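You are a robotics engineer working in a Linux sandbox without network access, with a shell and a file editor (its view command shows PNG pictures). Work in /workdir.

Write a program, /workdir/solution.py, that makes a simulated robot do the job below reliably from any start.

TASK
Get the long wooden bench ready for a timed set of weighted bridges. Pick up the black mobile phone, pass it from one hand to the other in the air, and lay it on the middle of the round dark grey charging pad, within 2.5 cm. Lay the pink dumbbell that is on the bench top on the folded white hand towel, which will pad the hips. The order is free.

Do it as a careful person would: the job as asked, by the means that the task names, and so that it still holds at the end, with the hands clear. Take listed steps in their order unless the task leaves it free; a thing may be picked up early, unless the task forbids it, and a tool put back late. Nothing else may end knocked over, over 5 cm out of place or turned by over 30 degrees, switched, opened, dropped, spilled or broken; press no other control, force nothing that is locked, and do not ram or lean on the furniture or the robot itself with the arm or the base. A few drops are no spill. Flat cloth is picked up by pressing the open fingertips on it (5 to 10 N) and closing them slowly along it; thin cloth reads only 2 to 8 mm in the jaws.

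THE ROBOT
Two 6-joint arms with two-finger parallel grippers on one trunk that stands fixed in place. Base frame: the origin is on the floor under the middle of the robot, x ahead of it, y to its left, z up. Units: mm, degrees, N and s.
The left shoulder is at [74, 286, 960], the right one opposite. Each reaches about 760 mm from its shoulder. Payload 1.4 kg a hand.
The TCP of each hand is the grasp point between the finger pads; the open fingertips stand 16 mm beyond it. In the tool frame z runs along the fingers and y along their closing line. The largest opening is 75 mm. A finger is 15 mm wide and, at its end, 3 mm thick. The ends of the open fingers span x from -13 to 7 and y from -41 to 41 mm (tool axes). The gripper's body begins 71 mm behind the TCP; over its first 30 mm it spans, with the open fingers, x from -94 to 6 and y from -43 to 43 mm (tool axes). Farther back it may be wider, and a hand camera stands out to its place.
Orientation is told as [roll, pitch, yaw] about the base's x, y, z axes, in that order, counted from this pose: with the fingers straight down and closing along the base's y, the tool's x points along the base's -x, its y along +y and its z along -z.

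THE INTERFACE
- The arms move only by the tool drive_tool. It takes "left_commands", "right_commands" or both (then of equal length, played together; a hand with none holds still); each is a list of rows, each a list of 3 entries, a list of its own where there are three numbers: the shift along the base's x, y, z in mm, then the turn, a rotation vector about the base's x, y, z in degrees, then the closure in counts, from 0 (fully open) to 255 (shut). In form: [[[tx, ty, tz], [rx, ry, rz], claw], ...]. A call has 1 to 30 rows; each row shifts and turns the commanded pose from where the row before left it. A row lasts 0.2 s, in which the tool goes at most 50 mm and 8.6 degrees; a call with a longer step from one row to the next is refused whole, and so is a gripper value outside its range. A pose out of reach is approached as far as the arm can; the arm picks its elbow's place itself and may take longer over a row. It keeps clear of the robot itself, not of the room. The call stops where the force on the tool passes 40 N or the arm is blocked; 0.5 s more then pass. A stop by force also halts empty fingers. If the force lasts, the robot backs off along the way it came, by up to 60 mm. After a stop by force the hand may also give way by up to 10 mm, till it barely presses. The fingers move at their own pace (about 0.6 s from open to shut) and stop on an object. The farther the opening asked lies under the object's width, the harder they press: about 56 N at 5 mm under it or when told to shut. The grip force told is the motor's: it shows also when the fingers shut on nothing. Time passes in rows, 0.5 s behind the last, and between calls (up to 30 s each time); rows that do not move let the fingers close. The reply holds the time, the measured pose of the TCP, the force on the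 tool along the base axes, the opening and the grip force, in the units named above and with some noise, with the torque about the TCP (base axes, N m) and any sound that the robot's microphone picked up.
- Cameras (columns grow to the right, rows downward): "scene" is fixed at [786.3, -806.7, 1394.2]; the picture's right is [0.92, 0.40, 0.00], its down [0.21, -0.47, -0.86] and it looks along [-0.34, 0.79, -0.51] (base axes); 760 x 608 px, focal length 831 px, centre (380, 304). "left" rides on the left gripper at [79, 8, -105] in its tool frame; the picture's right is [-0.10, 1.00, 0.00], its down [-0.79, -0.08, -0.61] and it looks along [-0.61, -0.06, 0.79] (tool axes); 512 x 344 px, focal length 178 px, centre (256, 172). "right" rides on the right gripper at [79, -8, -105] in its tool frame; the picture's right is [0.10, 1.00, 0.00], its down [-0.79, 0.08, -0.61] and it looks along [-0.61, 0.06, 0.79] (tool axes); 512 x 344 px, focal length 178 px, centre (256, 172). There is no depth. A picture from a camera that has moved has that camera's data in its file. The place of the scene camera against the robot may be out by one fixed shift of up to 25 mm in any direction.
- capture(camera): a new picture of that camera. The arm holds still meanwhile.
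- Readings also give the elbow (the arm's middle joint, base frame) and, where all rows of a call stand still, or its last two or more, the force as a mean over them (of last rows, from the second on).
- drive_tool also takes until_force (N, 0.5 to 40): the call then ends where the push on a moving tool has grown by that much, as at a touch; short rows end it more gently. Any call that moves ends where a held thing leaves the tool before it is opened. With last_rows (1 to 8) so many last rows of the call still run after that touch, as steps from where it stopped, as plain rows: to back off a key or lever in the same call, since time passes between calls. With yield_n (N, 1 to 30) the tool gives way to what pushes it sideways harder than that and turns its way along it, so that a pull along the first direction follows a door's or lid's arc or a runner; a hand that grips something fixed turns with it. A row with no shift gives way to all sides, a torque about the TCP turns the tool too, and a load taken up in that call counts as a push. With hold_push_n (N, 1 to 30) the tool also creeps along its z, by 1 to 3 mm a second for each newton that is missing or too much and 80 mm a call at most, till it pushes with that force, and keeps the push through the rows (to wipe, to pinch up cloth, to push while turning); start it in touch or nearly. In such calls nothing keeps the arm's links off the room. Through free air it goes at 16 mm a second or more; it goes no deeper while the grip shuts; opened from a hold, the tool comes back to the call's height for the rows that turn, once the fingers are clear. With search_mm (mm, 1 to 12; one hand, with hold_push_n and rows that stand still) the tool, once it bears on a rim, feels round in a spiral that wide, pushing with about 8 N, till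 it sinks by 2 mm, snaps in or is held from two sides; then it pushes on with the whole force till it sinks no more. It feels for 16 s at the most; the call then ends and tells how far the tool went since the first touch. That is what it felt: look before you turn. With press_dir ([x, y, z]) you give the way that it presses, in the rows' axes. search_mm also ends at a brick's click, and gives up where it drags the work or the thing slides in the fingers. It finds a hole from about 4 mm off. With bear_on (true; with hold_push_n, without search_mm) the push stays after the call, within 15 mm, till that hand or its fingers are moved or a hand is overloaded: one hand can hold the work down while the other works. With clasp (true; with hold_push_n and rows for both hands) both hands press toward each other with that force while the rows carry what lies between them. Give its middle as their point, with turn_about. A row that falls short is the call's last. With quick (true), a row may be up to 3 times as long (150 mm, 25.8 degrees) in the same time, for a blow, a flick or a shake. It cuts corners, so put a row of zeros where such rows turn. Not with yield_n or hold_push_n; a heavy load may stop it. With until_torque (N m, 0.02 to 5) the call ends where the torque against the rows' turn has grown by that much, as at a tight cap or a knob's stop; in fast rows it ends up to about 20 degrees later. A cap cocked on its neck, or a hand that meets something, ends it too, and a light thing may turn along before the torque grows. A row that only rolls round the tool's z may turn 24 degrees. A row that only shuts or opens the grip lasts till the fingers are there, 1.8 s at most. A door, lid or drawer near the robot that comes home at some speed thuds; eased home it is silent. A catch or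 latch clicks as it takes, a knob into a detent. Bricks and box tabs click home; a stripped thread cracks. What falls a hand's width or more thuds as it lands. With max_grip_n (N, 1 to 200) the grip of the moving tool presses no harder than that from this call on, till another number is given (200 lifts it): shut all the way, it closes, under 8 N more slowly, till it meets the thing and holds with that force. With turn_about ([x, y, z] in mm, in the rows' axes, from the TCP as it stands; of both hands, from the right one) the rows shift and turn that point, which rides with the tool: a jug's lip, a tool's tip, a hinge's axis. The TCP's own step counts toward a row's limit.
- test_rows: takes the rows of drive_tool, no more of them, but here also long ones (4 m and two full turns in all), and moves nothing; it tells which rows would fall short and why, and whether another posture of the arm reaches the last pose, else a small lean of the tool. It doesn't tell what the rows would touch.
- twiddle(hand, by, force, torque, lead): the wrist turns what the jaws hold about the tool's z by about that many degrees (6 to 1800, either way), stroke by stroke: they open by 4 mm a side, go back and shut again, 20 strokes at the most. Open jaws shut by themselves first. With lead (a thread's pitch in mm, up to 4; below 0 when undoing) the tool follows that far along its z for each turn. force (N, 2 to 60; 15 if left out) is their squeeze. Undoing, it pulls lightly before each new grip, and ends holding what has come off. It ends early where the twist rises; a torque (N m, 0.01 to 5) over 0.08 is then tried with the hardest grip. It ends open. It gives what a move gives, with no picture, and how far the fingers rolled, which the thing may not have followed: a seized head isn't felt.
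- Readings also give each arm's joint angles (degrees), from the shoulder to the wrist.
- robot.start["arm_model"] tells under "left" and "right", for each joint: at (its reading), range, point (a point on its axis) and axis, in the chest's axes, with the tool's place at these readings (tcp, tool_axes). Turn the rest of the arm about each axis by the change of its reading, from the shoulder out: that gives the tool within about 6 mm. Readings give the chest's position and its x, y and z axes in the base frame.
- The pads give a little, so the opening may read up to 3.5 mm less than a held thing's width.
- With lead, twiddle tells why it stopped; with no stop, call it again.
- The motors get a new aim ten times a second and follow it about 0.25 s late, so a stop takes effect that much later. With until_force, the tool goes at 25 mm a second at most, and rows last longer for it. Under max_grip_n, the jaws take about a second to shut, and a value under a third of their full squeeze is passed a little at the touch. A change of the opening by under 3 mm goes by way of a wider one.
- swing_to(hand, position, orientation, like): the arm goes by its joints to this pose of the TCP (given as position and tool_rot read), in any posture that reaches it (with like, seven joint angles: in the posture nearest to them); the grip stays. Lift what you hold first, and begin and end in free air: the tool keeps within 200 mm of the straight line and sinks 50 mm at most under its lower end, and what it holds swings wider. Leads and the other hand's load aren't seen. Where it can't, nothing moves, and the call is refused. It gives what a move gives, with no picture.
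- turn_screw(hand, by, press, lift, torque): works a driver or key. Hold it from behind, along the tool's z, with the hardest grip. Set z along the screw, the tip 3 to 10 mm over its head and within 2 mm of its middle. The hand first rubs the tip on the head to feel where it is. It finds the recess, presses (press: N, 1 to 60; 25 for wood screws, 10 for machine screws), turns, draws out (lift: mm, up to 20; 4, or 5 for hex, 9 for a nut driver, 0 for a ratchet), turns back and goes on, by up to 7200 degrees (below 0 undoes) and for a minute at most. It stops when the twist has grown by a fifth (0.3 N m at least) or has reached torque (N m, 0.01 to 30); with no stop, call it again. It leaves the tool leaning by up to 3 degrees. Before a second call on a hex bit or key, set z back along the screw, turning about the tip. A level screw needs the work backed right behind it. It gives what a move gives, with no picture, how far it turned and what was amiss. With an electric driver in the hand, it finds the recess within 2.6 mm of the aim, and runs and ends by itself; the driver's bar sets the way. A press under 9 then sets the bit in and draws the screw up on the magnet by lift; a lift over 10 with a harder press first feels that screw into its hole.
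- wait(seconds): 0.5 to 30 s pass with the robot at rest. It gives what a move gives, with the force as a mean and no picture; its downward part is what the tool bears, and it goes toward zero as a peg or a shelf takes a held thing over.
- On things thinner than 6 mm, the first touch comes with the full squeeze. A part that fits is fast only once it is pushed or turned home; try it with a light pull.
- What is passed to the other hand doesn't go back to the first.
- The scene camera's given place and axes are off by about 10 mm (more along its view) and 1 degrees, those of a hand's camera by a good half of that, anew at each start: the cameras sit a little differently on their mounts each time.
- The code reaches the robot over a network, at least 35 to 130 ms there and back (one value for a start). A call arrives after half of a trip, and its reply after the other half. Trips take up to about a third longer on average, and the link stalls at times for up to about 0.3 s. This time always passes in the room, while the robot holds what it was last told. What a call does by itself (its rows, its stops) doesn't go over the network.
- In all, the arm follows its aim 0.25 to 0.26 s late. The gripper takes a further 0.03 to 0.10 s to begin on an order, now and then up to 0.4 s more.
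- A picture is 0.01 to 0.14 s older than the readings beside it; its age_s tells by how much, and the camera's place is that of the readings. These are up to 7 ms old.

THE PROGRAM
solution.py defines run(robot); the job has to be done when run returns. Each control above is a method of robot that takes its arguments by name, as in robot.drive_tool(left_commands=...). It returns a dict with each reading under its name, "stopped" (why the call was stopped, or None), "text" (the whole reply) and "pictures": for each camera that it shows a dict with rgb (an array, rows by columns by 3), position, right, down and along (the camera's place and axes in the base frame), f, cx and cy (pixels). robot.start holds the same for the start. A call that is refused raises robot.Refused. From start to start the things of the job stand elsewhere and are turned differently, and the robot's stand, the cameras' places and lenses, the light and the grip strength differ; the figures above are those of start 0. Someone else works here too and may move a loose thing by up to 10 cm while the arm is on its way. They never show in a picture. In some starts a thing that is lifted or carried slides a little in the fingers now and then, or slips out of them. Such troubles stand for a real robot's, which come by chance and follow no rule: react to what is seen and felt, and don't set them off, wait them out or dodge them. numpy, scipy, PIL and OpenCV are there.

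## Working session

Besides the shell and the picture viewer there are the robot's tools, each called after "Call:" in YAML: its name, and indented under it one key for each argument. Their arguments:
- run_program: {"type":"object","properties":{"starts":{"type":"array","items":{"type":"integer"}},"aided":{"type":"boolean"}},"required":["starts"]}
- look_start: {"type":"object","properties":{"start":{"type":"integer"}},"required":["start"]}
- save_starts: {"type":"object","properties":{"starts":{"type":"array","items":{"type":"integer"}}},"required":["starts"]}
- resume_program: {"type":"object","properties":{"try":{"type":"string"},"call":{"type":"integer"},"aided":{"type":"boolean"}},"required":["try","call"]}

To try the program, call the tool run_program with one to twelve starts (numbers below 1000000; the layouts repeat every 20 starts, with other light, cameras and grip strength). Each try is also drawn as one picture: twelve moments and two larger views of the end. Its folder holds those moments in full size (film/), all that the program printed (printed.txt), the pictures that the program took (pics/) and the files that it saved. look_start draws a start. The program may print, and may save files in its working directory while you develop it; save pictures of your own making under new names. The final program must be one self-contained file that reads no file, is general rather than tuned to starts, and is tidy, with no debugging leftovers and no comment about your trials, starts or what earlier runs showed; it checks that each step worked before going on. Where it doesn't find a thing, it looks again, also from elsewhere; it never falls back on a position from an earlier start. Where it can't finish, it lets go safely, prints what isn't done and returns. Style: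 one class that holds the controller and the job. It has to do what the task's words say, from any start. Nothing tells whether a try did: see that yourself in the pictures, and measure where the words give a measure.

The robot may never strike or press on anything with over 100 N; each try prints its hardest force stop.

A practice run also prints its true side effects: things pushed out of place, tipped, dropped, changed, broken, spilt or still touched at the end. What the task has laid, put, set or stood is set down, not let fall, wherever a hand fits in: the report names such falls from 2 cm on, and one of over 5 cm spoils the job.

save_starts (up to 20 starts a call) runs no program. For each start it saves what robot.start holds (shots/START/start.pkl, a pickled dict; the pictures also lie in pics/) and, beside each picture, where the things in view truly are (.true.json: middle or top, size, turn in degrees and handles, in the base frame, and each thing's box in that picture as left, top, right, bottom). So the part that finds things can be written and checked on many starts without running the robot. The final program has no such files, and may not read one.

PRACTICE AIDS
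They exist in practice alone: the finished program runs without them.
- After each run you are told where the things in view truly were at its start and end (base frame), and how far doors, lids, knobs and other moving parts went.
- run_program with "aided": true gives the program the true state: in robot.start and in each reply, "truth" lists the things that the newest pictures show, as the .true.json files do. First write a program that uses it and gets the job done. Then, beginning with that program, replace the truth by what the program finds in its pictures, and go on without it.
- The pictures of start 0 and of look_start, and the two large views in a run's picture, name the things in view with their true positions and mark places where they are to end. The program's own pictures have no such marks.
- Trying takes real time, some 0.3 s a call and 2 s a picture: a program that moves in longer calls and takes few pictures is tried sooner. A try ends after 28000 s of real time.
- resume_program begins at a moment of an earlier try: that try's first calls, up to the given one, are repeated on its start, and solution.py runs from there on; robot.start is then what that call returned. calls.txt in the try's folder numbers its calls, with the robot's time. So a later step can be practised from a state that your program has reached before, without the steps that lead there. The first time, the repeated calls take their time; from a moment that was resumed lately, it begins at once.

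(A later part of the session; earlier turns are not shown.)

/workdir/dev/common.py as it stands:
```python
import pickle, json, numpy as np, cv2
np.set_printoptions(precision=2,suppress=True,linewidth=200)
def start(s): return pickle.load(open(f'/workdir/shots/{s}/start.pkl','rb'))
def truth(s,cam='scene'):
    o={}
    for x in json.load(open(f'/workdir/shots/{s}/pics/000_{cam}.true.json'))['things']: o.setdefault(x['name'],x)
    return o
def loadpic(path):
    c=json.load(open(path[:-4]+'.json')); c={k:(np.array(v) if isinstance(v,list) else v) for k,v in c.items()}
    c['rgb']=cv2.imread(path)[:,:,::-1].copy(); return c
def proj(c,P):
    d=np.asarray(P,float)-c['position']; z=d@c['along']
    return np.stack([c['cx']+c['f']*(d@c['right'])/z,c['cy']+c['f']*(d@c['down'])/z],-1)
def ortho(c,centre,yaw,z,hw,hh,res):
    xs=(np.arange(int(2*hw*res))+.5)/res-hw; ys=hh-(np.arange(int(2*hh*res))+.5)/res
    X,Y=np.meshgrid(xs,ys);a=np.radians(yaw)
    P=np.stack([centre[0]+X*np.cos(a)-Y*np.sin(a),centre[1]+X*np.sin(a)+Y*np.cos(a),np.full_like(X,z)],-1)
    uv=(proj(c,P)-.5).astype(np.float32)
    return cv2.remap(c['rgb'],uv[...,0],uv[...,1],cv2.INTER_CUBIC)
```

```bash
cd /workdir/runs; grep -n -A32 '^plan phone' 020_start7349/log.txt | head -44 | cut -c1-185; cd ../dev; cat > t1.py <<'E'
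from common import *
import sol,glob
from sol import *
f='/workdir/runs/019_start7349/pics/'
ims=[cv2.imread(f+n+'.png') for n in('044_right','047_right','051_right','054_right')]
sc=[cv2.resize(cv2.imread(f+n+'.png'),(430,344)) for n in('041_scene','063_scene')]
a=np.hstack([np.vstack([ims[0],ims[2]]),np.vstack([ims[1],ims[3]]),np.vstack(sc)]);cv2.imwrite('/workdir/out/w.png',a)
for n in('044_right','047_right','051_right','054_right'): print(n,loadpic(f+n+'.png')['position'])
E
python3 t1.py
```

```text
45:plan phone 2.9 right [-50.    0.   12.8   0.  -32.    0. ]
46-  80.0 r [ 109.  262. -108.   -8.  -19.   49.] at [ 349.4 -238.4  877.3] [  0. -32.   0.] F [ 2. -0.  2.] w 75.1 0.2 
47-mount right 0.99 [ 1.1  1.6 -0.8  0.5 -0.4 -0.6]
48-seen #9 r phone [ 436.7 -227.8  783.     1.3    0.7    0.2] tool in it [-88.4  -8.1  93.5  -1.5 -33.    1. ] 
49-found #10 phone [ 439. -237.  785.    0.]
50:plan phone 2.4 right [-50.    0.   12.8   0.  -32.    0. ]
51-  84.3 r [-3. 10. -1. -0.  0. -0.] at [ 347.3 -228.4  877.2] [  0. -33.  -0.] F [ 0. -0.  2.] w 75.1 0.0 
52-mount right 0.99 [ 1.2  1.6 -0.8  0.5 -0.4 -0.6]
53-seen #11 r phone [ 436.2 -227.6  782.8    1.1    0.7    0.2] tool in it [-90.1   1.3  93.3  -1.1 -33.4   0.5] 
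54-  86.8 r [ 28.  -0. -41.   1.   1.   0.] at [ 369.8 -229.2  833.2] [  1. -31.  -1.] F [-3. -0.  1.] w 75.1 0.1 
55-  87.6 r [ 5.  0.  3.  0. -1.  0.] at [ 375.9 -228.2  836.4] [  1. -31.  -1.] F [-3.  0.  0.] w 75.1 0.0 
56-seen #12 r phone [ 538.6 -283.4  776.7    2.1   -5.6    6. ] tool in it [-149.4   74.6   72.    -1.7  -25.8   -5.3] 
57-## Trouble: the phone has moved.
58-  89.0 l [0. 0. 0. 0. 0. 0.] at [245.1 502.3 994.4] [  1. -11.  47.] F [1. 2. 1.] w 75.0 0.1 
59-  90.0 r [0. 0. 0. 0. 0. 0.] at [ 376.1 -228.2  836.5] [  1. -31.  -1.] F [-2. -0.  0.] w 75.1 0.2 
60-  92.6 r [ 0.  0. 74.  0.  0.  0.] at [ 377.  -228.6  904.8] [  1. -31.  -0.] F [ 0.  0. -2.] w 75.1 0.1 
61-  95.4 r [-136. -272.   80.    7.   18.  -48.] at [ 243.2 -499.3  990.1] [ -0. -11. -48.] F [-1.  2. -3.] w 75.1 0.1 
62-found #13 phone [ 517. -279.  785.    5.] dumbbell [548. 189. 830. 122.] pad [627. -78. 785.   0.] towel [554. 218. 791.   1.] timer [ 643. -317.  811.  -90.]
63:plan phone 2.3 right [-50.    0.   12.8   0.  -32.    0. ]
64-  103.1 r [ 184.  212. -114.   -7.  -19.   53.] at [ 427.2 -289.4  880. ] [  0. -32.   4.] F [-2. -1.  1.] w 75.1 0.1 
65-seen #14 r phone [ 519.6 -281.   782.8    1.1    0.2    4.5] tool in it [-93.    0.7  96.9  -0.8 -32.1   0.6] 
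66-found #15 phone [ 517. -279.  785.    5.]
67:plan phone 2.6 right [-50.    0.   12.8   0.  -32.    0. ]
68-  106.2 r [ 3.  1. -4. -0. -0. -0.] at [ 429.5 -286.8  875.4] [  0. -32.   5.] F [0. 0. 2.] w 75.1 0.0 
69-seen #16 r phone [ 520.  -281.5  782.6    0.8   -0.     4.4] tool in it [-90.6   3.   92.8  -0.9 -32.3   0.8] 
70-  108.2 r [ 29.  -0. -40.   1.   0.  -0.] at [ 454.  -286.8  832.7] [  0. -31.   4.] F [-3. -0.  0.] w 75.1 0.1 
71-  108.9 r [ 4. -0.  3.  0. -1. -0.] at [ 460.4 -286.5  836.2] [  1. -32.   4.] F [-3.  2.  0.] w 75.1 0.1 
72-seen #17 r phone [ 520.1 -284.4  782.8    1.1   -0.     4.2] tool in it [-59.6   3.4  53.3  -0.6 -32.2   0.9] 
73-  110.1 r [ 10.  -2. -24.   1.   0.  -1.] at [ 469.  -288.6  811.7] [  1. -32.   4.] F [-4.  1.  2.] w 75.1 0.1 
74-seen #18 r phone [ 520.4 -285.1  782.9    1.3   -0.     4.1] tool in it [-51.5   0.8  28.8  -0.2 -31.9   0.2] 
75-  111.0 r [ 2. -1. -5.  0. -0. -0.] at [ 470.3 -289.1  806.8] [  1. -32.   3.] F [-3.  0.  2.] w 75.1 0.1 
76-  111.8 r [  0.   0. -11.   0.  -0.  -0.] at [ 475.6 -288.3  799.3] [  2. -33.   3.] F [-2. -0.  2.] w 75.1 0.1 
77-  112.5 r [-5. -1. -4. -0.  1.  0.] at [ 473.2 -289.   796.4] [  2. -32.   3.] F [0. 0. 2.] w 75.1 0.1 
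78-seen #19 r phone [ 520.2 -285.   783.1    1.    -0.1    4.3] tool in it [-47.2  -0.2  13.4   0.7 -32.3  -0.8] 
79-  113.8 r [0. 0. 0. 0. 0. 0.] at [ 473.2 -288.6  796.3] [  2. -32.   3.] F [-0.  0.  2.] w 65.7 57.3 
80-  115.2 r [ 7.  0.  9.  0. -1.  0.] at [ 473.4 -289.2  796.9] [  2. -32.   3.] F [-1.  1. -2.] w 65.7 56.8 
81-  117.8 r [ 0.  0. 76.  0.  0.  0.] at [ 466.1 -289.5  862.4] [  2. -30.   3.] F [ 1. -1. -4.] w 65.7 56.7 
82-seen #20 r phone [ 512.7 -285.6  847.4    1.3    2.1    4.7] tool in it [-47.2   0.2  13.2   0.6 -32.4  -1.1] 
83-meeting 0.4 [472.  -97.7 860. ] 96.00000000000001 [-54.    0.    9.2   0.  -42.    0. ]
84-  123.3 r [ 11. 145.  11.   5.   3.  91.] at [ 485.9 -149.4  884.7] [  1. -34.  94.] F [ 1.  1. -1.] w 65.7 57.1 
85-seen #21 r phone [ 481.8 -102.3  872.4   -0.    -1.1   95.2] tool in it [-47.1   0.2  13.2   0.8 -32.8  -1. ] 
86-gap 24.33992321322081
87-  128.5 l [ 229. -512.  -33.  -14.  -30. -130.] at [473.   -8.8 965.1] [  0. -41. -84.] F [ 3. -1.  2.] w 75.0 0.1 
88-seen #22 l phone [ 483.5 -119.1  878.1   -4.1    2.    93.5] tool in it [ 107.6   -2.8   90.9   -5.   -38.5 -174.2] 
044_right [ 226.3 -247.9  923.6]
047_right [ 223.8 -236.9  923.1]
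051_right [ 254.8 -238.1  885. ]
054_right [ 266.9 -240.2  860.5]
```

View /workdir/out/w.png

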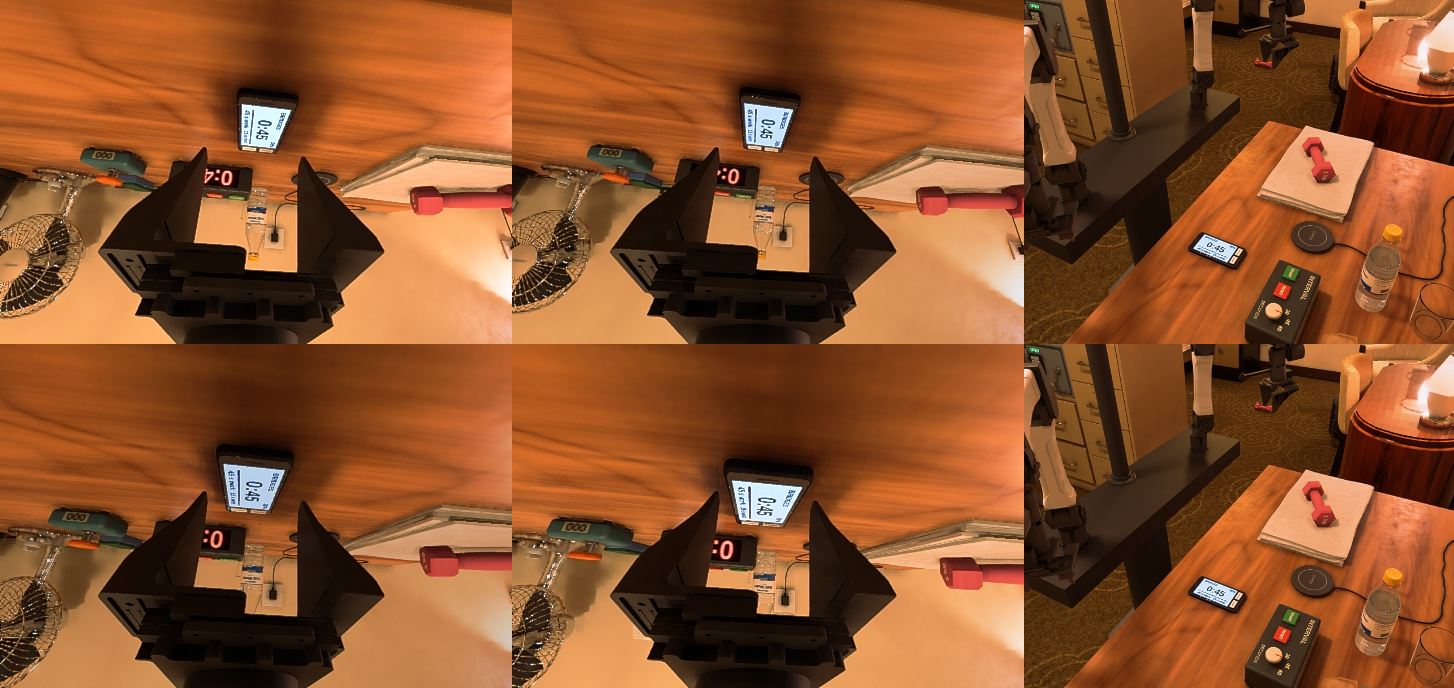

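```bash
cd /workdir/dev; cat p1.py; cat p2.py
```

```text
"""Lay the dumbbell on the towel; pass the phone from hand to hand and lay it on the charging pad.

Things are found by fitting their outlines to the pictures. The scene camera gives rough places;
every grasp and set-down is then steered by the camera of the hand that does it, calibrated against
that hand's own fingers. Poses are 4x4 matrices in the base frame, in mm and degrees.
"""
import itertools

import cv2
import numpy as np
from scipy.spatial.transform import Rotation

BENCH_Z = 780.0
BENCH_FRONT = 170.0  # nearer than this stands the robot itself
UP = np.array([0.0, 0.0, 1.0])
SIDE = {"left": 1.0, "right": -1.0}


# ---------------------------------------------------------------- poses

def make_pose(position=(0, 0, 0), yaw=0.0, pitch=0.0, roll=0.0):
    angles = np.radians([yaw, pitch, roll])
    (cy, cp, cr), (sy, sp, sr) = np.cos(angles), np.sin(angles)
    return np.array([[cy * cp, cy * sp * sr - sy * cr, cy * sp * cr + sy * sr, position[0]],
                     [sy * cp, sy * sp * sr + cy * cr, sy * sp * cr - cy * sr, position[1]],
                     [-sp, cp * sr, cp * cr, position[2]],
                     [0.0, 0.0, 0.0, 1.0]])


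FINGERS_DOWN = make_pose(pitch=180)
HALF_TURN = make_pose(yaw=180)


def tool_pose(position, yaw=0.0, lean=0.0):
    """Fingers down, leaning forward by `lean`, with forward turned by `yaw`."""
    return make_pose(position, yaw, -lean) @ FINGERS_DOWN


def carry(pose, points):
    return np.asarray(points, float) @ pose[:3, :3].T + pose[:3, 3]


def nudged(pose, step):
    """The pose shifted by step[:3] and turned about its own origin by the rotation vector step[3:]."""
    out = pose.copy()
    out[:3, 3] += step[:3]
    if len(step) > 3:
        out[:3, :3] = Rotation.from_rotvec(step[3:], degrees=True).as_matrix() @ pose[:3, :3]
    return out


def step_between(start, end):
    turn = Rotation.from_matrix(end[:3, :3] @ start[:3, :3].T).as_rotvec(degrees=True)
    return np.r_[end[:3, 3] - start[:3, 3], turn]


def distance(a, b):
    return float(np.linalg.norm((a[:3, 3] - b[:3, 3])[:2]))


def facing(pose, like):
    """Of the pose and its half turn, the one that points the way of `like`."""
    return pose if pose[:3, 0] @ like[:3, 0] >= 0 else pose @ HALF_TURN


def yaw_of(pose):
    return np.degrees(np.arctan2(pose[1, 0], pose[0, 0]))


def wrap(angle):
    return (angle + 180.0) % 360.0 - 180.0


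# ---------------------------------------------------------------- shapes (lists of convex parts)

def ring(radius, count):
    angle = np.arange(count) * 2 * np.pi / count
    return radius * np.c_[np.cos(angle), np.sin(angle)]


def along_x(*sections):
    return np.vstack([np.c_[np.full(count, x), ring(radius, count)] for x, radius, count in sections])


def along_z(*sections):
    return along_x(*sections)[:, [1, 2, 0]]


def box(xs, ys, zs):
    return np.array(list(itertools.product(xs, ys, zs)), float)


PHONE_CORNER = along_z((-5, 5.5, 12), (-3.5, 7, 12), (3.5, 7, 12), (5, 5.5, 12))
PHONE = [np.vstack([PHONE_CORNER + corner for corner in box((-60, 60), (-26.5, 26.5), (0,))])]
SCREEN = [box((-53.4, 42.4), (-27.7, 27.7), (5,))]
SCREEN_BAR = box((-40, -31, -22, -13, -4, 5, 14, 23, 32), (-15, -14, -13), (5,)).reshape(-1, 3, 3)
PAD = [along_z((-5, 53.5, 36), (3, 53.5, 36), (5, 52, 36))]
TOWEL = [box((-125, 125), (-215, 215), (-11, 11))]
DUMBBELL = [along_x((-50, 15, 16), (0, 17, 16), (50, 15, 16))] + [
    along_x((50 * s, 29, 6), (55 * s, 34.6, 6), (84 * s, 34.6, 6), (89 * s, 29, 6)) for s in (-1, 1)]
TIMER = [box((-89, 89), (-49, 49), (-31, 31))]
TIMER_KEY = np.array([-58.0, -10.0, 35.0])
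REST_Z = {"phone": BENCH_Z + 5, "dumbbell": BENCH_Z + 30, "pad": BENCH_Z + 5, "towel": BENCH_Z + 11,
          "timer": BENCH_Z + 31}

# The outlines of the open left fingers as their camera sees them (tool axes); the right hand is the mirror image.
FINGER_OUTLINES = [
    np.array([[-49.3, -62.0, -61.5], [6.6, -62.0, -61.5], [6.5, -62.0, -53.4], [6.3, -44.6, -11.2],
              [5.6, -40.5, 15.6], [7.9, -37.5, 15.2], [-4.5, -37.5, 16.5], [-16.8, -37.5, 3.1],
              [-60.5, -40.8, -42.3]]),
    np.array([[-42.8, 39.6, -27.4], [-15.9, 37.5, 0.3], [-3.5, 37.5, 14.0], [7.3, 37.5, 14.0],
              [6.8, 40.2, 14.8], [6.3, 45.2, -11.2], [5.9, 60.5, -46.8], [5.2, 61.9, -50.9],
              [3.7, 63.1, -68.4], [-27.8, 59.7, -70.2]])]


def nominal_mount(hand):
    """The hand camera's pose in the tool frame, by design."""
    side = SIDE[hand]
    right, along = np.array([-0.0976 * side, 0.9952, 0.0]), np.array([-0.6093, -0.0598 * side, 0.7907])
    mount = make_pose((79.3, 7.8 * side, -103.8))
    mount[:3, :3] = Rotation.from_matrix(np.c_[right, np.cross(along, right), along]).as_matrix()
    return mount


def finger_outlines(hand, width=75.0):
    shut = (75.0 - width) / 2
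    return [(line + [0, way * shut, 0]) * [1, SIDE[hand], 1] for line, way in zip(FINGER_OUTLINES, (1, -1))]


# ---------------------------------------------------------------- pictures

def make_view(picture, pose=None):
    """A picture with its camera's pose and the channels in which the things stand out."""
    if pose is None:
        pose = make_pose(picture["position"])
        axes = np.c_[picture["right"], picture["down"], picture["along"]]
        pose[:3, :3] = Rotation.from_matrix(axes).as_matrix()
    rgb = cv2.GaussianBlur(picture["rgb"].astype(np.float32), (0, 0), 0.6)
    red, green, blue = np.log(rgb + 12).transpose(2, 0, 1)
    pale = blue - red
    return {"pose": pose, "f": picture["f"], "centre": np.array([picture["cx"], picture["cy"]]),
            "free": np.ones(red.shape, np.float32), "pale": pale,
            "blue": rgb[..., 2] / 150, "dark": -rgb[..., 0] / 80, "green": green - np.maximum(red, blue + 0.3),
            "pink": np.clip((red - 2 * green + blue) / 0.7, 0, 1.2) * np.clip((rgb[..., 2] - 8) / 12, 0, 1),
            "grey": np.minimum(pale, -0.3) - red / 1.5,
            "white": (np.minimum(pale, -0.4) + np.minimum(blue, 4.8) - 2) * np.clip((rgb[..., 0] - 70) / 40, 0, 1)}


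def project(view, points):
    local = (points - view["pose"][:3, 3]) @ view["pose"][:3, :3]
    return view["centre"] + view["f"] * local[..., :2] / np.maximum(local[..., 2:], 1.0)


def rays(view, pixels):
    flat = (np.asarray(pixels, float) - view["centre"]) / view["f"]
    return np.c_[flat, np.ones(len(flat))] @ view["pose"][:3, :3].T


def at_height(view, sights, height):
    eye = view["pose"][:3, 3]
    return eye + sights * (height - eye[2]) / sights[..., 2:]


def sample(image, pixels, outside=None):
    count = pixels.size // 2
    grid = np.resize((pixels - 0.5).astype(np.float32), (count // 1024 + 1, 1024, 2))
    border = cv2.BORDER_REPLICATE if outside is None else cv2.BORDER_CONSTANT
    values = cv2.remap(image, grid, None, cv2.INTER_LINEAR, borderMode=border, borderValue=outside or 0)
    return values.ravel()[:count].reshape(pixels.shape[:-1])


def blank_out(view, pixels, margin=3):
    polygon = np.clip(pixels, -3000, 3000).round().astype(np.int32)
    cv2.fillPoly(view["free"], [polygon], 0)
    cv2.polylines(view["free"], [polygon], True, 0, 2 * margin + 1)


def blank_body(view, pose, points):
    blank_out(view, cv2.convexHull(project(view, carry(pose, points)).astype(np.float32))[:, 0], margin=2)


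def edge_points(view, pose, lines, spacing):
    """Points along clockwise lines (object frame), with their outward normals in the picture."""
    points, normals = [], []
    for line in lines:
        pixels = project(view, carry(pose, line))
        legs = np.diff(pixels, axis=0)
        lengths = np.maximum(np.linalg.norm(legs, axis=1), 1e-6)
        ends = np.cumsum(lengths)
        count = int(np.clip(ends[-1] / spacing, 4, 200))
        at = (np.arange(count) + 0.5) * ends[-1] / count
        leg = np.searchsorted(ends, at)
        back = ((ends[leg] - at) / lengths[leg])[:, None]
        points.append(line[leg] * back + line[leg + 1] * (1 - back))
        normals.append(legs[leg, ::-1] * [1, -1] / lengths[leg, None])
    return np.vstack(points), np.vstack(normals)


def silhouette(view, pose, parts, spacing=3.0):
    """Edge points on the outline of a union of convex parts."""
    hulls = []
    for part in parts:
        pixels = project(view, carry(pose, part)).astype(np.float32)
        order = cv2.convexHull(pixels, returnPoints=False).ravel()
        hulls.append((part[np.r_[order, order[0]]], pixels[order]))
    points, normals = [], []
    for line, own in hulls:
        spots, outward = edge_points(view, pose, [line], spacing)
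        beside = project(view, carry(pose, spots)) + 1.5 * outward
        seen = np.ones(len(spots), bool)
        for hull in (hull for _, hull in hulls if hull is not own):
            seen &= [cv2.pointPolygonTest(hull, tuple(pixel), False) < 0 for pixel in beside]
        points.append(spots[seen])
        normals.append(outward[seen])
    return np.vstack(points), np.vstack(normals)


def find_edges(image, pixels, normals, reach):
    """Along each normal: where the image falls most steeply, and by how much it falls there."""
    offsets = np.arange(-reach - 1, reach + 1.01, 0.25)
    profile = sample(image, pixels[:, None] + offsets[:, None] * normals[:, None])
    fall = profile[:, :-8] - profile[:, 8:]
    peak = np.clip(fall.argmax(1), 1, fall.shape[1] - 2)
    before, top, after = (fall[np.arange(len(peak)), peak + k] for k in (-1, 0, 1))
    between = np.clip(0.5 * (before - after) / np.minimum(before - 2 * top + after, -1e-6), -1, 1)
    return offsets[peak + 4] + 0.25 * between, top


def solve_pose(pose, misfit, prior, spread, rounds=3, robust=True):
    """Gauss-Newton on misfit(pose), pulled toward the prior by 1 / spread."""
    for _ in range(rounds):
        now = misfit(pose)
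        slope = np.array([misfit(nudged(pose, 0.02 * axis)) - now for axis in np.eye(6)]).T / 0.02
        trust = 1 / (1 + now ** 2) if robust else np.ones(len(now))
        pull = 1 / np.square(spread)
        stiffness = slope.T @ (slope * trust[:, None]) + np.diag(pull)
        pose = nudged(pose, -np.linalg.solve(stiffness, slope.T @ (trust * now) + pull * step_between(prior, pose)))
    return pose


def fit_outline(view, outlines, pose, prior, spread, reaches, slack):
    """Draws a pose onto the edges, given {channel: function of the pose that returns points and normals}.

    Returns the pose and, for each outline, the share of its seen part that fits and the share that is seen.
    """
    for reach in reaches:
        traces = []
        for channel, outline in outlines.items():
            points, normals = outline(pose)
            pixels = project(view, carry(pose, points))
            offset, fall = find_edges(view[channel], pixels, normals, reach)
            seen = sample(view["free"], pixels, outside=0) > 0.99
            traces.append((points, normals, pixels + offset[:, None] * normals, fall * seen, seen))
        points, normals, edges, fall, seen = (np.concatenate(part) for part in zip(*traces))
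        weight = np.clip(fall / 0.2 - 0.4, 0, 1) / (slack * reach / 2)
        if seen.sum() < 10:
            return pose, *np.zeros(2 * len(outlines))

        def gap(trial):
            return ((project(view, carry(trial, points)) - edges) * normals).sum(1)

        pose = solve_pose(pose, lambda trial: gap(trial) * weight, prior, spread)
    fits = np.split((np.abs(gap(pose)) < slack) & (fall > 0.14), np.cumsum([len(trace[0]) for trace in traces]))
    return pose, *(share for fit, (*_, seen) in zip(fits, traces)
                   for share in (fit.sum() / max(seen.sum(), 1), seen.mean()))


def calibrate_mount(hand, pictures):
    """The camera's pose in the tool frame and how well it fits, from pictures of the open fingers."""
    view = make_view(pictures[0], np.eye(4))
    view["dark"] = np.min([make_view(picture, np.eye(4))["dark"] for picture in pictures], axis=0)
    mount = nominal_mount(hand)
    lines = [carry(np.linalg.inv(mount), line[::int(SIDE[hand])]) for line in finger_outlines(hand)]
    points, normals = edge_points(view, np.eye(4), lines, 3.0)
    shifts = box(np.arange(-14, 14.1, 1.5), np.arange(-14, 14.1, 1.5), np.arange(-26, 26.1, 2))
    pixels = project(view, points + shifts[:, None])
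    contrast = sample(view["dark"], pixels - 2.5 * normals) - sample(view["dark"], pixels + 2.5 * normals)
    guess = make_pose(shifts[np.clip(contrast, -0.6, 0.6).mean(1).argmax()])
    error, fit, _ = fit_outline(view, {"dark": lambda pose: edge_points(view, pose, lines, 3.0)}, guess, np.eye(4),
                                [10, 10, 20, 0.8, 0.8, 0.8], reaches=(4, 3, 2, 2), slack=0.8)
    return mount @ np.linalg.inv(error), fit


def search_outline(view, channel, parts, places, yaws, probe, keep=3):
    """The level poses, among places x yaws, whose inside stands out best, each with its contrast."""
    pixels = project(view, places)
    places = places[np.all((pixels > -20) & (pixels < 2 * view["centre"] + 20), axis=1)]
    if not len(places):
        return []
    scores = []
    for yaw in yaws:
        model = make_pose(np.median(places, axis=0), yaw)
        points, normals = silhouette(view, model, parts)
        some = np.linspace(0, len(points), 36, endpoint=False).astype(int)
        points, normals = carry(model, points[some]), normals[some]
        pixels = project(view, points)
        outward = rays(view, pixels + normals) - rays(view, pixels)
        outward *= probe / np.linalg.norm(outward, axis=1)[:, None]
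        inner, outer = (project(view, places[:, None] + (points - model[:3, 3] + way * outward)) for way in (-1, 1))
        contrast = np.clip(sample(view[channel], inner) - sample(view[channel], outer), -0.7, 0.7)
        seen = sample(view["free"], inner, outside=0) * sample(view["free"], outer, outside=0)
        scores.append((contrast * seen + 0.15 * (1 - seen)).mean(1))
    scores = np.array(scores)
    best_yaw, scores = scores.argmax(0), scores.max(0)
    found = []
    for _ in range(keep):
        best = scores.argmax()
        found.append((make_pose(places[best], yaws[best_yaw[best]]), scores[best]))
        scores[np.linalg.norm(places - places[best], axis=1) < 40] = -1
    return found


def places_around(near, radius, step, heights):
    across = np.arange(-radius, radius + 1, step)
    places = box(near[0] + across, near[1] + across, heights)
    return places[np.linalg.norm(places[:, :2] - near[:2], axis=1) <= radius]


def find_towel(view, near, radius):
    """The towel's outline is soft, so it is judged by its contrast and only loosely fitted."""
    places = places_around(near, radius, 16, [REST_Z["towel"]])
    places = places[places[:, 0] > BENCH_FRONT]
    for guess, contrast in search_outline(view, "white", TOWEL, places, np.arange(0, 180, 6), 22, keep=1):
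        if contrast > 0.3:
            DEBUG.append(("towel", round(contrast, 2), 0, True, guess[:3, 3]))  # DEV
            return fit_outline(view, {"white": lambda pose: silhouette(view, pose, TOWEL)}, guess, guess,
                               [1e3, 1e3, 1, 0.1, 0.1, 1e3], reaches=(14, 10, 7, 5), slack=2.0)[0]
    return None


def find_timer(view):
    """The hands must keep off the timer. The picture's edge may cut it, so it is sought round its green key."""
    _, _, patches, middles = cv2.connectedComponentsWithStats((view["green"] > 0.05).astype(np.uint8))
    keys = at_height(view, rays(view, middles[1:] + 0.5), REST_Z["timer"] + TIMER_KEY[2])
    areas = patches[1:, cv2.CC_STAT_AREA] * ((keys - view["pose"][:3, 3]) ** 2).sum(1) / view["f"] ** 2
    keys = keys[(areas > 150) & (areas < 1200) & (keys[:, 0] > BENCH_FRONT)]
    for guess, contrast in search_outline(view, "grey", [TIMER[0] - TIMER_KEY], keys, np.arange(0, 360, 5), 9, keep=1):
        DEBUG.append(("timer", round(contrast, 2), len(keys), True, guess[:3, 3]))  # DEV
        if contrast > 0.2:
            return guess @ make_pose(-TIMER_KEY)
    return None


# shape, channel, yaws, grid step (mm), probe depth (mm), edge slack (px)
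SEARCHES = {"dumbbell": (DUMBBELL, "pink", np.arange(0, 180, 10), 8, 7, 2.0), "pad": (PAD, "grey", [0], 5, 5, 1.5)}


def find_solid(view, name, expected, radius, spread):
    """The pose of the dumbbell or the pad: where it is expected, or else within `radius` of that; or None."""
    parts, channel, yaws, step, probe, slack = SEARCHES[name]
    near = expected[:3, 3]

    def fitted(guess):
        pose, fit, seen = fit_outline(view, {channel: lambda pose: silhouette(view, pose, parts)}, guess,
                                      level_prior(guess, expected), spread, reaches=(10, 7, 5, 4, 3), slack=slack)
        level = abs(pose[2, 3] - near[2]) < 45 and abs(pose[2, 0]) < 0.3
        good = level and seen >= 0.22 and fit >= max(0.65, 1 - seen / 2)
        DEBUG.append((name, round(fit, 2), round(seen, 2), good, pose[:3, 3].round()))  # DEV
        return (fit * seen if good else 0.0), fit, pose

    score, fit, pose = fitted(expected)
    if score and fit >= 0.8:
        return pose
    heights = near[2] + np.array([0] if radius > 250 else [-18, -6, 6, 18])
    guesses = search_outline(view, channel, parts, places_around(near, radius, step, heights), yaws, probe)
    score, _, pose = max([(score, fit, pose)] + [fitted(guess) for guess, _ in guesses], key=lambda found: found[0])
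    return pose if score else None


def screen_corners(view):
    """For each bright bluish-white patch, the four corners of a quadrilateral that fills it."""
    for palest in (0.02, -0.08, -0.2):
        mask = ((view["pale"] > palest) & (view["blue"] > 0.7)).astype(np.uint8)
        mask = cv2.morphologyEx(mask, cv2.MORPH_CLOSE, np.ones((2, 2), np.uint8))
        contours = cv2.findContours(mask, cv2.RETR_EXTERNAL, cv2.CHAIN_APPROX_SIMPLE)[0]
        hulls = sorted((cv2.convexHull(contour) for contour in contours), key=cv2.contourArea, reverse=True)
        for hull in hulls[:6]:
            if cv2.contourArea(hull) < 120 or len(hull) < 4:
                continue
            corners = hull[:, 0].astype(float)
            while len(corners) > 4:
                a, b = np.roll(corners, 1, 0) - corners, np.roll(corners, -1, 0) - corners
                corners = np.delete(corners, np.abs(a[:, 0] * b[:, 1] - a[:, 1] * b[:, 0]).argmin(), 0)
            yield corners


def screen_guesses(view, expected, spread):
    """Poses of the phone that would explain the bright patches, each with either end ahead."""
    corners_3d = SCREEN[0][[0, 1, 3, 2]]
    for corners, turn in itertools.product(screen_corners(view), range(2)):
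        target = np.roll(corners, turn, 0)
        solved, rotation, shift = cv2.solvePnP(corners_3d, (target - view["centre"]) / view["f"], np.eye(3), None,
                                               flags=cv2.SOLVEPNP_SQPNP)
        if not solved:
            continue
        long_side = view["pose"][:3, :3] @ cv2.Rodrigues(rotation)[0][:, 0]
        guess = make_pose(carry(view["pose"], shift.ravel()), np.degrees(np.arctan2(long_side[1], long_side[0])))

        def corner_misfit(pose):
            return (project(view, carry(pose, corners_3d)) - target).ravel() / 2

        guess = solve_pose(guess, corner_misfit, level_prior(guess, expected), spread, rounds=5, robust=False)
        if np.abs(corner_misfit(guess)).max() < 5:
            yield guess
            yield guess @ make_pose((2 * SCREEN[0][:, 0].mean(), 0, 0), 180)


def find_phone(view, expected, spread):
    """The pose of the phone, screen up and with its keys toward +x, or None. Glare may blot out part of the screen."""
    outlines = {"blue": lambda pose: silhouette(view, pose, SCREEN, 2.0),
                "dark": lambda pose: silhouette(view, pose, PHONE, 2.0)}
    best, best_score = None, 0.0
    for guess in itertools.chain((expected, expected @ HALF_TURN), screen_guesses(view, expected, spread)):
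        pose, screen_fit, seen, body_fit, _ = fit_outline(view, outlines, guess, level_prior(guess, expected), spread,
                                                          reaches=(7, 5, 3, 2, 2, 1.5), slack=0.7)
        odd = np.abs(step_between(level_prior(pose, expected), pose) / spread).max()
        # The bar printed along one side of the screen tells which end is which.
        bar, opposite = (np.median(sample(view["dark"], project(view, carry(pose, SCREEN_BAR * [1, way, 1]))), 0).max()
                         for way in (1, -1))
        score = screen_fit + body_fit - 0.03 * odd + 0.3 * (bar > opposite)
        CANDS.append((pose, screen_fit, body_fit, seen, odd, bar - opposite, is_screen(view, pose)))  # DEV
        if screen_fit + body_fit > 1.05 and seen > 0.55 and odd < 6 and score > best_score and is_screen(view, pose):
            best, best_score = pose, score
        if best_score > 1.9:
            break
    return best


def level_prior(guess, expected):
    """The expected pose, slid and turned within its own plane to where the guess lies."""
    local = np.linalg.inv(expected) @ guess
    return expected @ make_pose([*local[:2, 3], 0], yaw_of(local))


def is_screen(view, pose):
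    """Bright, nearly colourless and with dark print on it."""
    pixels = project(view, carry(pose, box(np.arange(-45, 36, 2.5), np.arange(-20, 21, 4), (5,))))
    blue = sample(view["blue"], pixels)
    return np.median(sample(view["pale"], pixels)) > -0.15 and np.median(blue) > 0.8 and blue.min() < 0.85 * blue.max()
```

```bash
cd /workdir/dev; cat p3.py; cat build.sh; cat pdev.py; cat common.py; cat test_scene.py
```

```text
# ---------------------------------------------------------------- reach and clearance

# Points on the open hand (tool axes): fingers, finger carriers, body and camera.
HAND_POINTS = np.vstack([box((-10, 8), (-41, 41), (16,)), box((-17, 7), (-43, 43), (2,)),
                         box((-43, 7), (-51, 51), (-27,)), box((-94, -44, 7), (-62, 0, 62), (-60, -101)),
                         box((20, 45), (0,), (-105,)), box((71, 101), (-20, 20), (-114,)),
                         box((86,), (-20, 20), (-99, -129))])
FINGERTIP_POINTS = 12
HALF_SIZES = {"phone": (67, 34, 6), "dumbbell": (89, 35, 30), "pad": (54, 5), "towel": (128, 218, 12),
              "timer": (92, 52, 42)}  # of a box, or a disc's radius and half height
SUPPORTS = {"towel": 20.0, "pad": 10.0}  # flat things that may be brushed or lain on, with their thickness
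# The robot's own beam and arm pedestals, with the margin that the arms keep from them.
ROBOT_BOXES = [(make_pose((30, 0, 830)), (142, 445, 36)),
               (make_pose((60, 300, 950)), (55, 55, 100)), (make_pose((60, -300, 950)), (55, 55, 100))]
TOOL_TO_WRIST = make_pose((-44, 0, -166.3), pitch=-90)
JOINT_RANGES = np.array([[-88, 118], [-88, 175], [-88, 88], [-88, 88], [-118, 118]])  # shoulder to roll


def box_of(name):
    return box(*[(-half, half) for half in HALF_SIZES[name]])


def arm_base(hand):
    return np.array([60.0, 300.0 * SIDE[hand], 960.0])


def arm_terms(hand, pose):
    """A tool pose as the arm sees it: the wrist's heading, radius and height, and the hand's pitch, swing and roll."""
    wrist = pose @ TOOL_TO_WRIST
    x, y, height = wrist[:3, 3] - arm_base(hand)
    heading = np.degrees(np.arctan2(y, x))
    turn = make_pose(yaw=-heading) @ wrist
    angles = np.arctan2(-turn[2, 0], turn[0, 0]), np.arcsin(turn[1, 0]), np.arctan2(-turn[1, 2], turn[1, 1])
    return np.array([heading, np.hypot(x, y), height, *np.degrees(angles)])


def pose_from_terms(hand, heading, radius, height, pitch, swing, roll):
    return (make_pose(arm_base(hand), heading) @ make_pose((radius, 0, height), pitch=pitch)
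            @ make_pose(yaw=swing, roll=roll) @ np.linalg.inv(TOOL_TO_WRIST))


def spare_reach(hand, pose):
    """How far the arm is from full stretch (mm) and from a joint's end (degrees) with its tool at this pose."""
    _, radius, height, pitch, swing, roll = arm_terms(hand, pose)
    radius, height = radius - 74 * np.cos(np.radians(pitch)) - 20, height + 74 * np.sin(np.radians(pitch))
    upper, fore, span = 264.0, 252.2, np.hypot(radius, height)
    bend = np.arccos(min((span ** 2 - upper ** 2 - fore ** 2) / (2 * upper * fore), 1.0))
    shoulder = np.degrees(np.arctan2(radius, height) - np.arctan2(fore * np.sin(bend), upper + fore * np.cos(bend)))
    elbow = np.degrees(bend) + 13.8
    joints = np.array([shoulder, elbow, pitch - shoulder - elbow + 90, swing, roll])
    return upper + fore - span, np.minimum(joints - JOINT_RANGES[:, 0], JOINT_RANGES[:, 1] - joints).min()


def clearance(points, bodies):
    """The least distance of the points from the bodies (pose, half size); negative inside one."""
    least = np.inf
    for pose, half in bodies:
        local = (points - pose[:3, 3]) @ pose[:3, :3]
        beyond = np.abs(local if len(half) == 3 else np.c_[np.hypot(local[:, 0], local[:, 1]), local[:, 2]]) - half
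        least = min(least, (np.linalg.norm(np.maximum(beyond, 0), axis=1) + np.minimum(beyond.max(1), 0)).min())
    return least


def bodies_of(things):
    return [(pose, HALF_SIZES[name]) for name, pose in things.items()]


def margin_cost(margin, least, ample):
    """0 for an ample margin, more for a narrow one, infinite under the least."""
    return np.inf if margin < least else 6 * max(1 - margin / ample, 0) ** 2


def pose_cost(hand, poses, things, load=(), warp=np.eye(4)):
    """How tight these tool poses are for the arm, and for the hand and the points of its load (tool axes).

    The arm's limits apply to the poses as its own readings have them, which is `warp` away from the map.
    """
    stretch, joint = np.min([spare_reach(hand, warp @ pose) for pose in poses], axis=0)
    cost = margin_cost(stretch, 4, 50) + margin_cost(joint, 3, 25)
    if not np.isfinite(cost):
        return cost
    shape = np.vstack([HAND_POINTS, np.reshape(load, (-1, 3))])
    points = np.array([carry(pose, shape) for pose in poses])
    over_bench = points[:, FINGERTIP_POINTS:len(HAND_POINTS), 2].min() - BENCH_Z
    points = points.reshape(-1, 3)
    gaps = {name: clearance(points, [(pose, HALF_SIZES[name])]) for name, pose in things.items()}
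    gaps.update(bench=over_bench, robot=clearance(np.vstack([points, carry(warp, points)]), ROBOT_BOXES))
    return cost + max(margin_cost(gap, -np.inf if name in SUPPORTS else 1, 22) for name, gap in gaps.items())


def cheapest(options):
    """Of (cost, ...) tuples, the one of least finite cost, or None."""
    return min((option for option in options if np.isfinite(option[0])), key=lambda option: option[0], default=None)


def bearing(hand, position):
    offset = position - arm_base(hand)
    return np.degrees(np.arctan2(offset[1], offset[0]))


def arc(hand, start, end, bodies, load=(), count=24):
    """Poses from start to end along which the joints turn evenly, lifted where the hand would dip or graze."""
    shape = np.vstack([HAND_POINTS, np.reshape(load, (-1, 3))])
    terms = np.linspace(arm_terms(hand, start), arm_terms(hand, end), count)
    poses = [pose_from_terms(hand, *between) for between in terms]
    points = np.array([carry(pose, shape) for pose in poses])
    lowest = points[..., 2].min(1)
    lifts = np.maximum(np.linspace(lowest[0], lowest[-1], count) - lowest, 0)
    room = min(20, clearance(points[0], bodies), clearance(points[-1], bodies))
    for k in range(1, count - 1):
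        while clearance(points[k] + lifts[k] * UP, bodies) < room:
            lifts[k] += 4
    return [nudged(pose, lift * UP) for pose, lift in zip(poses, lifts)][1:]
#!/bin/bash
cd /workdir/dev
cat p1.py p2.py p3.py p4.py pdev.py > sol.py
if [ "$1" = final ]; then cat p1.py p2.py p3.py p4.py | grep -v "# DEV" > ../solution.py; else cp sol.py ../solution.py; fi
python3 -m py_compile ../solution.py && rm -rf ../__pycache__


# DEV-BEGIN
import sys
np.set_printoptions(precision=1, suppress=True, linewidth=250)
LOG = [sys.stdout]
PICS = [0]
DEBUG = []
CANDS = []
def start_log():
    import builtins
    LOG[0] = open("log.txt", "w", buffering=1)
    plain = builtins.print
    def both(*a, **k):
        plain(*a, **k)
        if "file" not in k: plain("##", *a, file=LOG[0])
    globals()["print"] = both
def log(*a): print(*a, file=LOG[0])
def euler(pose): return Rotation.from_matrix(pose[:3, :3]).as_euler("xyz", True)
def describe(grasp): return np.r_[grasp[:3, 3], euler(grasp @ FINGERS_DOWN)]
def log_move(r, h, step):
    extra = [f"{k}: {r[k]}" for k in r if not k.startswith(("left_", "right_", "chest", "time", "text", "pictures", "stopped", "truth")) and "joints allow" not in k]
    log(f"  {r['time_s']:.1f} {h[0]}", step.round(), "at", np.array(r[h + "_position"]), np.array(r[h + "_tool_rot"]).round(), "F", np.array(r[h + "_force"]).round(), "w", r[h + "_width"], r[h + "_grasp_force"], r["stopped"] or "", *extra)
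def log_seen(job, hand, name, pose):
    if pose is None: log(f"seen #{PICS[0]}", hand, name, None, DEBUG[-4:] if name != "phone" else ""); return
    log(f"seen #{PICS[0]}", hand[0], name, np.r_[pose[:3, 3], euler(pose)], "tool in it", describe(np.linalg.inv(pose) @ job.tool(hand)), max(DEBUG[-4:], key=lambda d: np.allclose(d[4], pose[:3, 3], atol=1))[1:3] if name != "phone" else "")
SCENARIOS = []
def scenario(job):
    if not SCENARIOS or not job.readings.get("truth") and not job.robot.start.get("truth"): return
    hand = job.receiver
    x, y, yaw, z = SCENARIOS.pop(0)
    grasp = np.linalg.inv(job.held[hand][1])
    pad = job.things["pad"]; plan = job.plan_laying(hand, grasp, pad)
    job.travel(hand, pad @ plan[1] @ nudged(grasp, (-40, 0, 80)))
    pad, grasp = job.see_pad(hand, pad); job.align("pad", pad, 70)
    goal = pad @ make_pose((x, y, z), yaw)
    job.travel(hand, nudged(goal, 30 * UP) @ grasp); job.settle(hand, goal @ grasp, (2, 2, 2))
    job.let_go(hand)
    raise RuntimeError("scenario")
def pick_scenario(robot):
    t = robot.start.get("truth")
    if not t: return
    t = t["things"] if isinstance(t, dict) else t
    p = [x for x in t if x["name"] == "mobile phone"][0]["centre"]
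    S = {(442, -162): (-75, 52, 0, 36), (494, -138): (-10, -45, 25, 25), (360, -171): (-110, 50, -65, 36), (436, -231): (-60, -72, -38, 22),
         (459, -220): (-95, 58, -5, 36), (307, -198): (-120, 150, -30, 45)}
    for k, v in S.items():
        if np.hypot(p[0] - k[0], p[1] - k[1]) < 3: SCENARIOS.append(v)
# DEV-END
import pickle, json, numpy as np, cv2
np.set_printoptions(precision=2,suppress=True,linewidth=200)
def start(s): return pickle.load(open(f'/workdir/shots/{s}/start.pkl','rb'))
def truth(s,cam='scene'):
    o={}
    for x in json.load(open(f'/workdir/shots/{s}/pics/000_{cam}.true.json'))['things']: o.setdefault(x['name'],x)
    return o
def loadpic(path):
    c=json.load(open(path[:-4]+'.json')); c={k:(np.array(v) if isinstance(v,list) else v) for k,v in c.items()}
    c['rgb']=cv2.imread(path)[:,:,::-1].copy(); return c
def proj(c,P):
    d=np.asarray(P,float)-c['position']; z=d@c['along']
    return np.stack([c['cx']+c['f']*(d@c['right'])/z,c['cy']+c['f']*(d@c['down'])/z],-1)
def ortho(c,centre,yaw,z,hw,hh,res):
    xs=(np.arange(int(2*hw*res))+.5)/res-hw; ys=hh-(np.arange(int(2*hh*res))+.5)/res
    X,Y=np.meshgrid(xs,ys);a=np.radians(yaw)
    P=np.stack([centre[0]+X*np.cos(a)-Y*np.sin(a),centre[1]+X*np.sin(a)+Y*np.cos(a),np.full_like(X,z)],-1)
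    uv=(proj(c,P)-.5).astype(np.float32)
    return cv2.remap(c['rgb'],uv[...,0],uv[...,1],cv2.INTER_CUBIC)
import sys,time
from replay import *
import sol
K={'towel':'hand towel','pad':'charging pad','phone':'mobile phone','dumbbell':'dumbbell'}
E=[]
for s in map(int,sys.argv[1:] or range(40)):
    t=truth(s);st=start(s);j=BenchJob.__new__(BenchJob);j.things={};j.first_places={};j.scene_shift=np.zeros(3)
    sol.LOG[0]=open('/dev/null','w');sol.DEBUG[:]=[]
    t0=time.time();j.scene_survey(st['pictures']['scene']);yaw=t['charging pad']['yaw']
    T={n:np.array(t[k].get('centre') or t[k]['top'])[:2] for n,k in K.items()};T['timer']=carry(make_pose([*T['pad'],0],yaw),[15,-240,0])[:2]
    e={n:(j.things[n][:2,3]-T[n]) if n in j.things else np.full(2,np.nan) for n in T}
    E.append([e[n]-e['pad'] for n in ('towel','phone','dumbbell','timer')])
    dy=lambda n,y,m:round(wrap(m*(yaw_of(j.things[n])-y))/m) if n in j.things else None
    print(s,'pad',e['pad'].round(),'to/ph/db/ti',*[x.round() for x in E[-1]],'yaws',dy('towel',yaw,2),dy('phone',t['mobile phone']['yaw'],1),dy('timer',yaw-90,1),[(float(d[1]),d[2]) for d in sol.DEBUG if d[0]=='timer'])
print(np.nanmean(E,0).ravel(),np.nanstd(E,0).ravel())
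```

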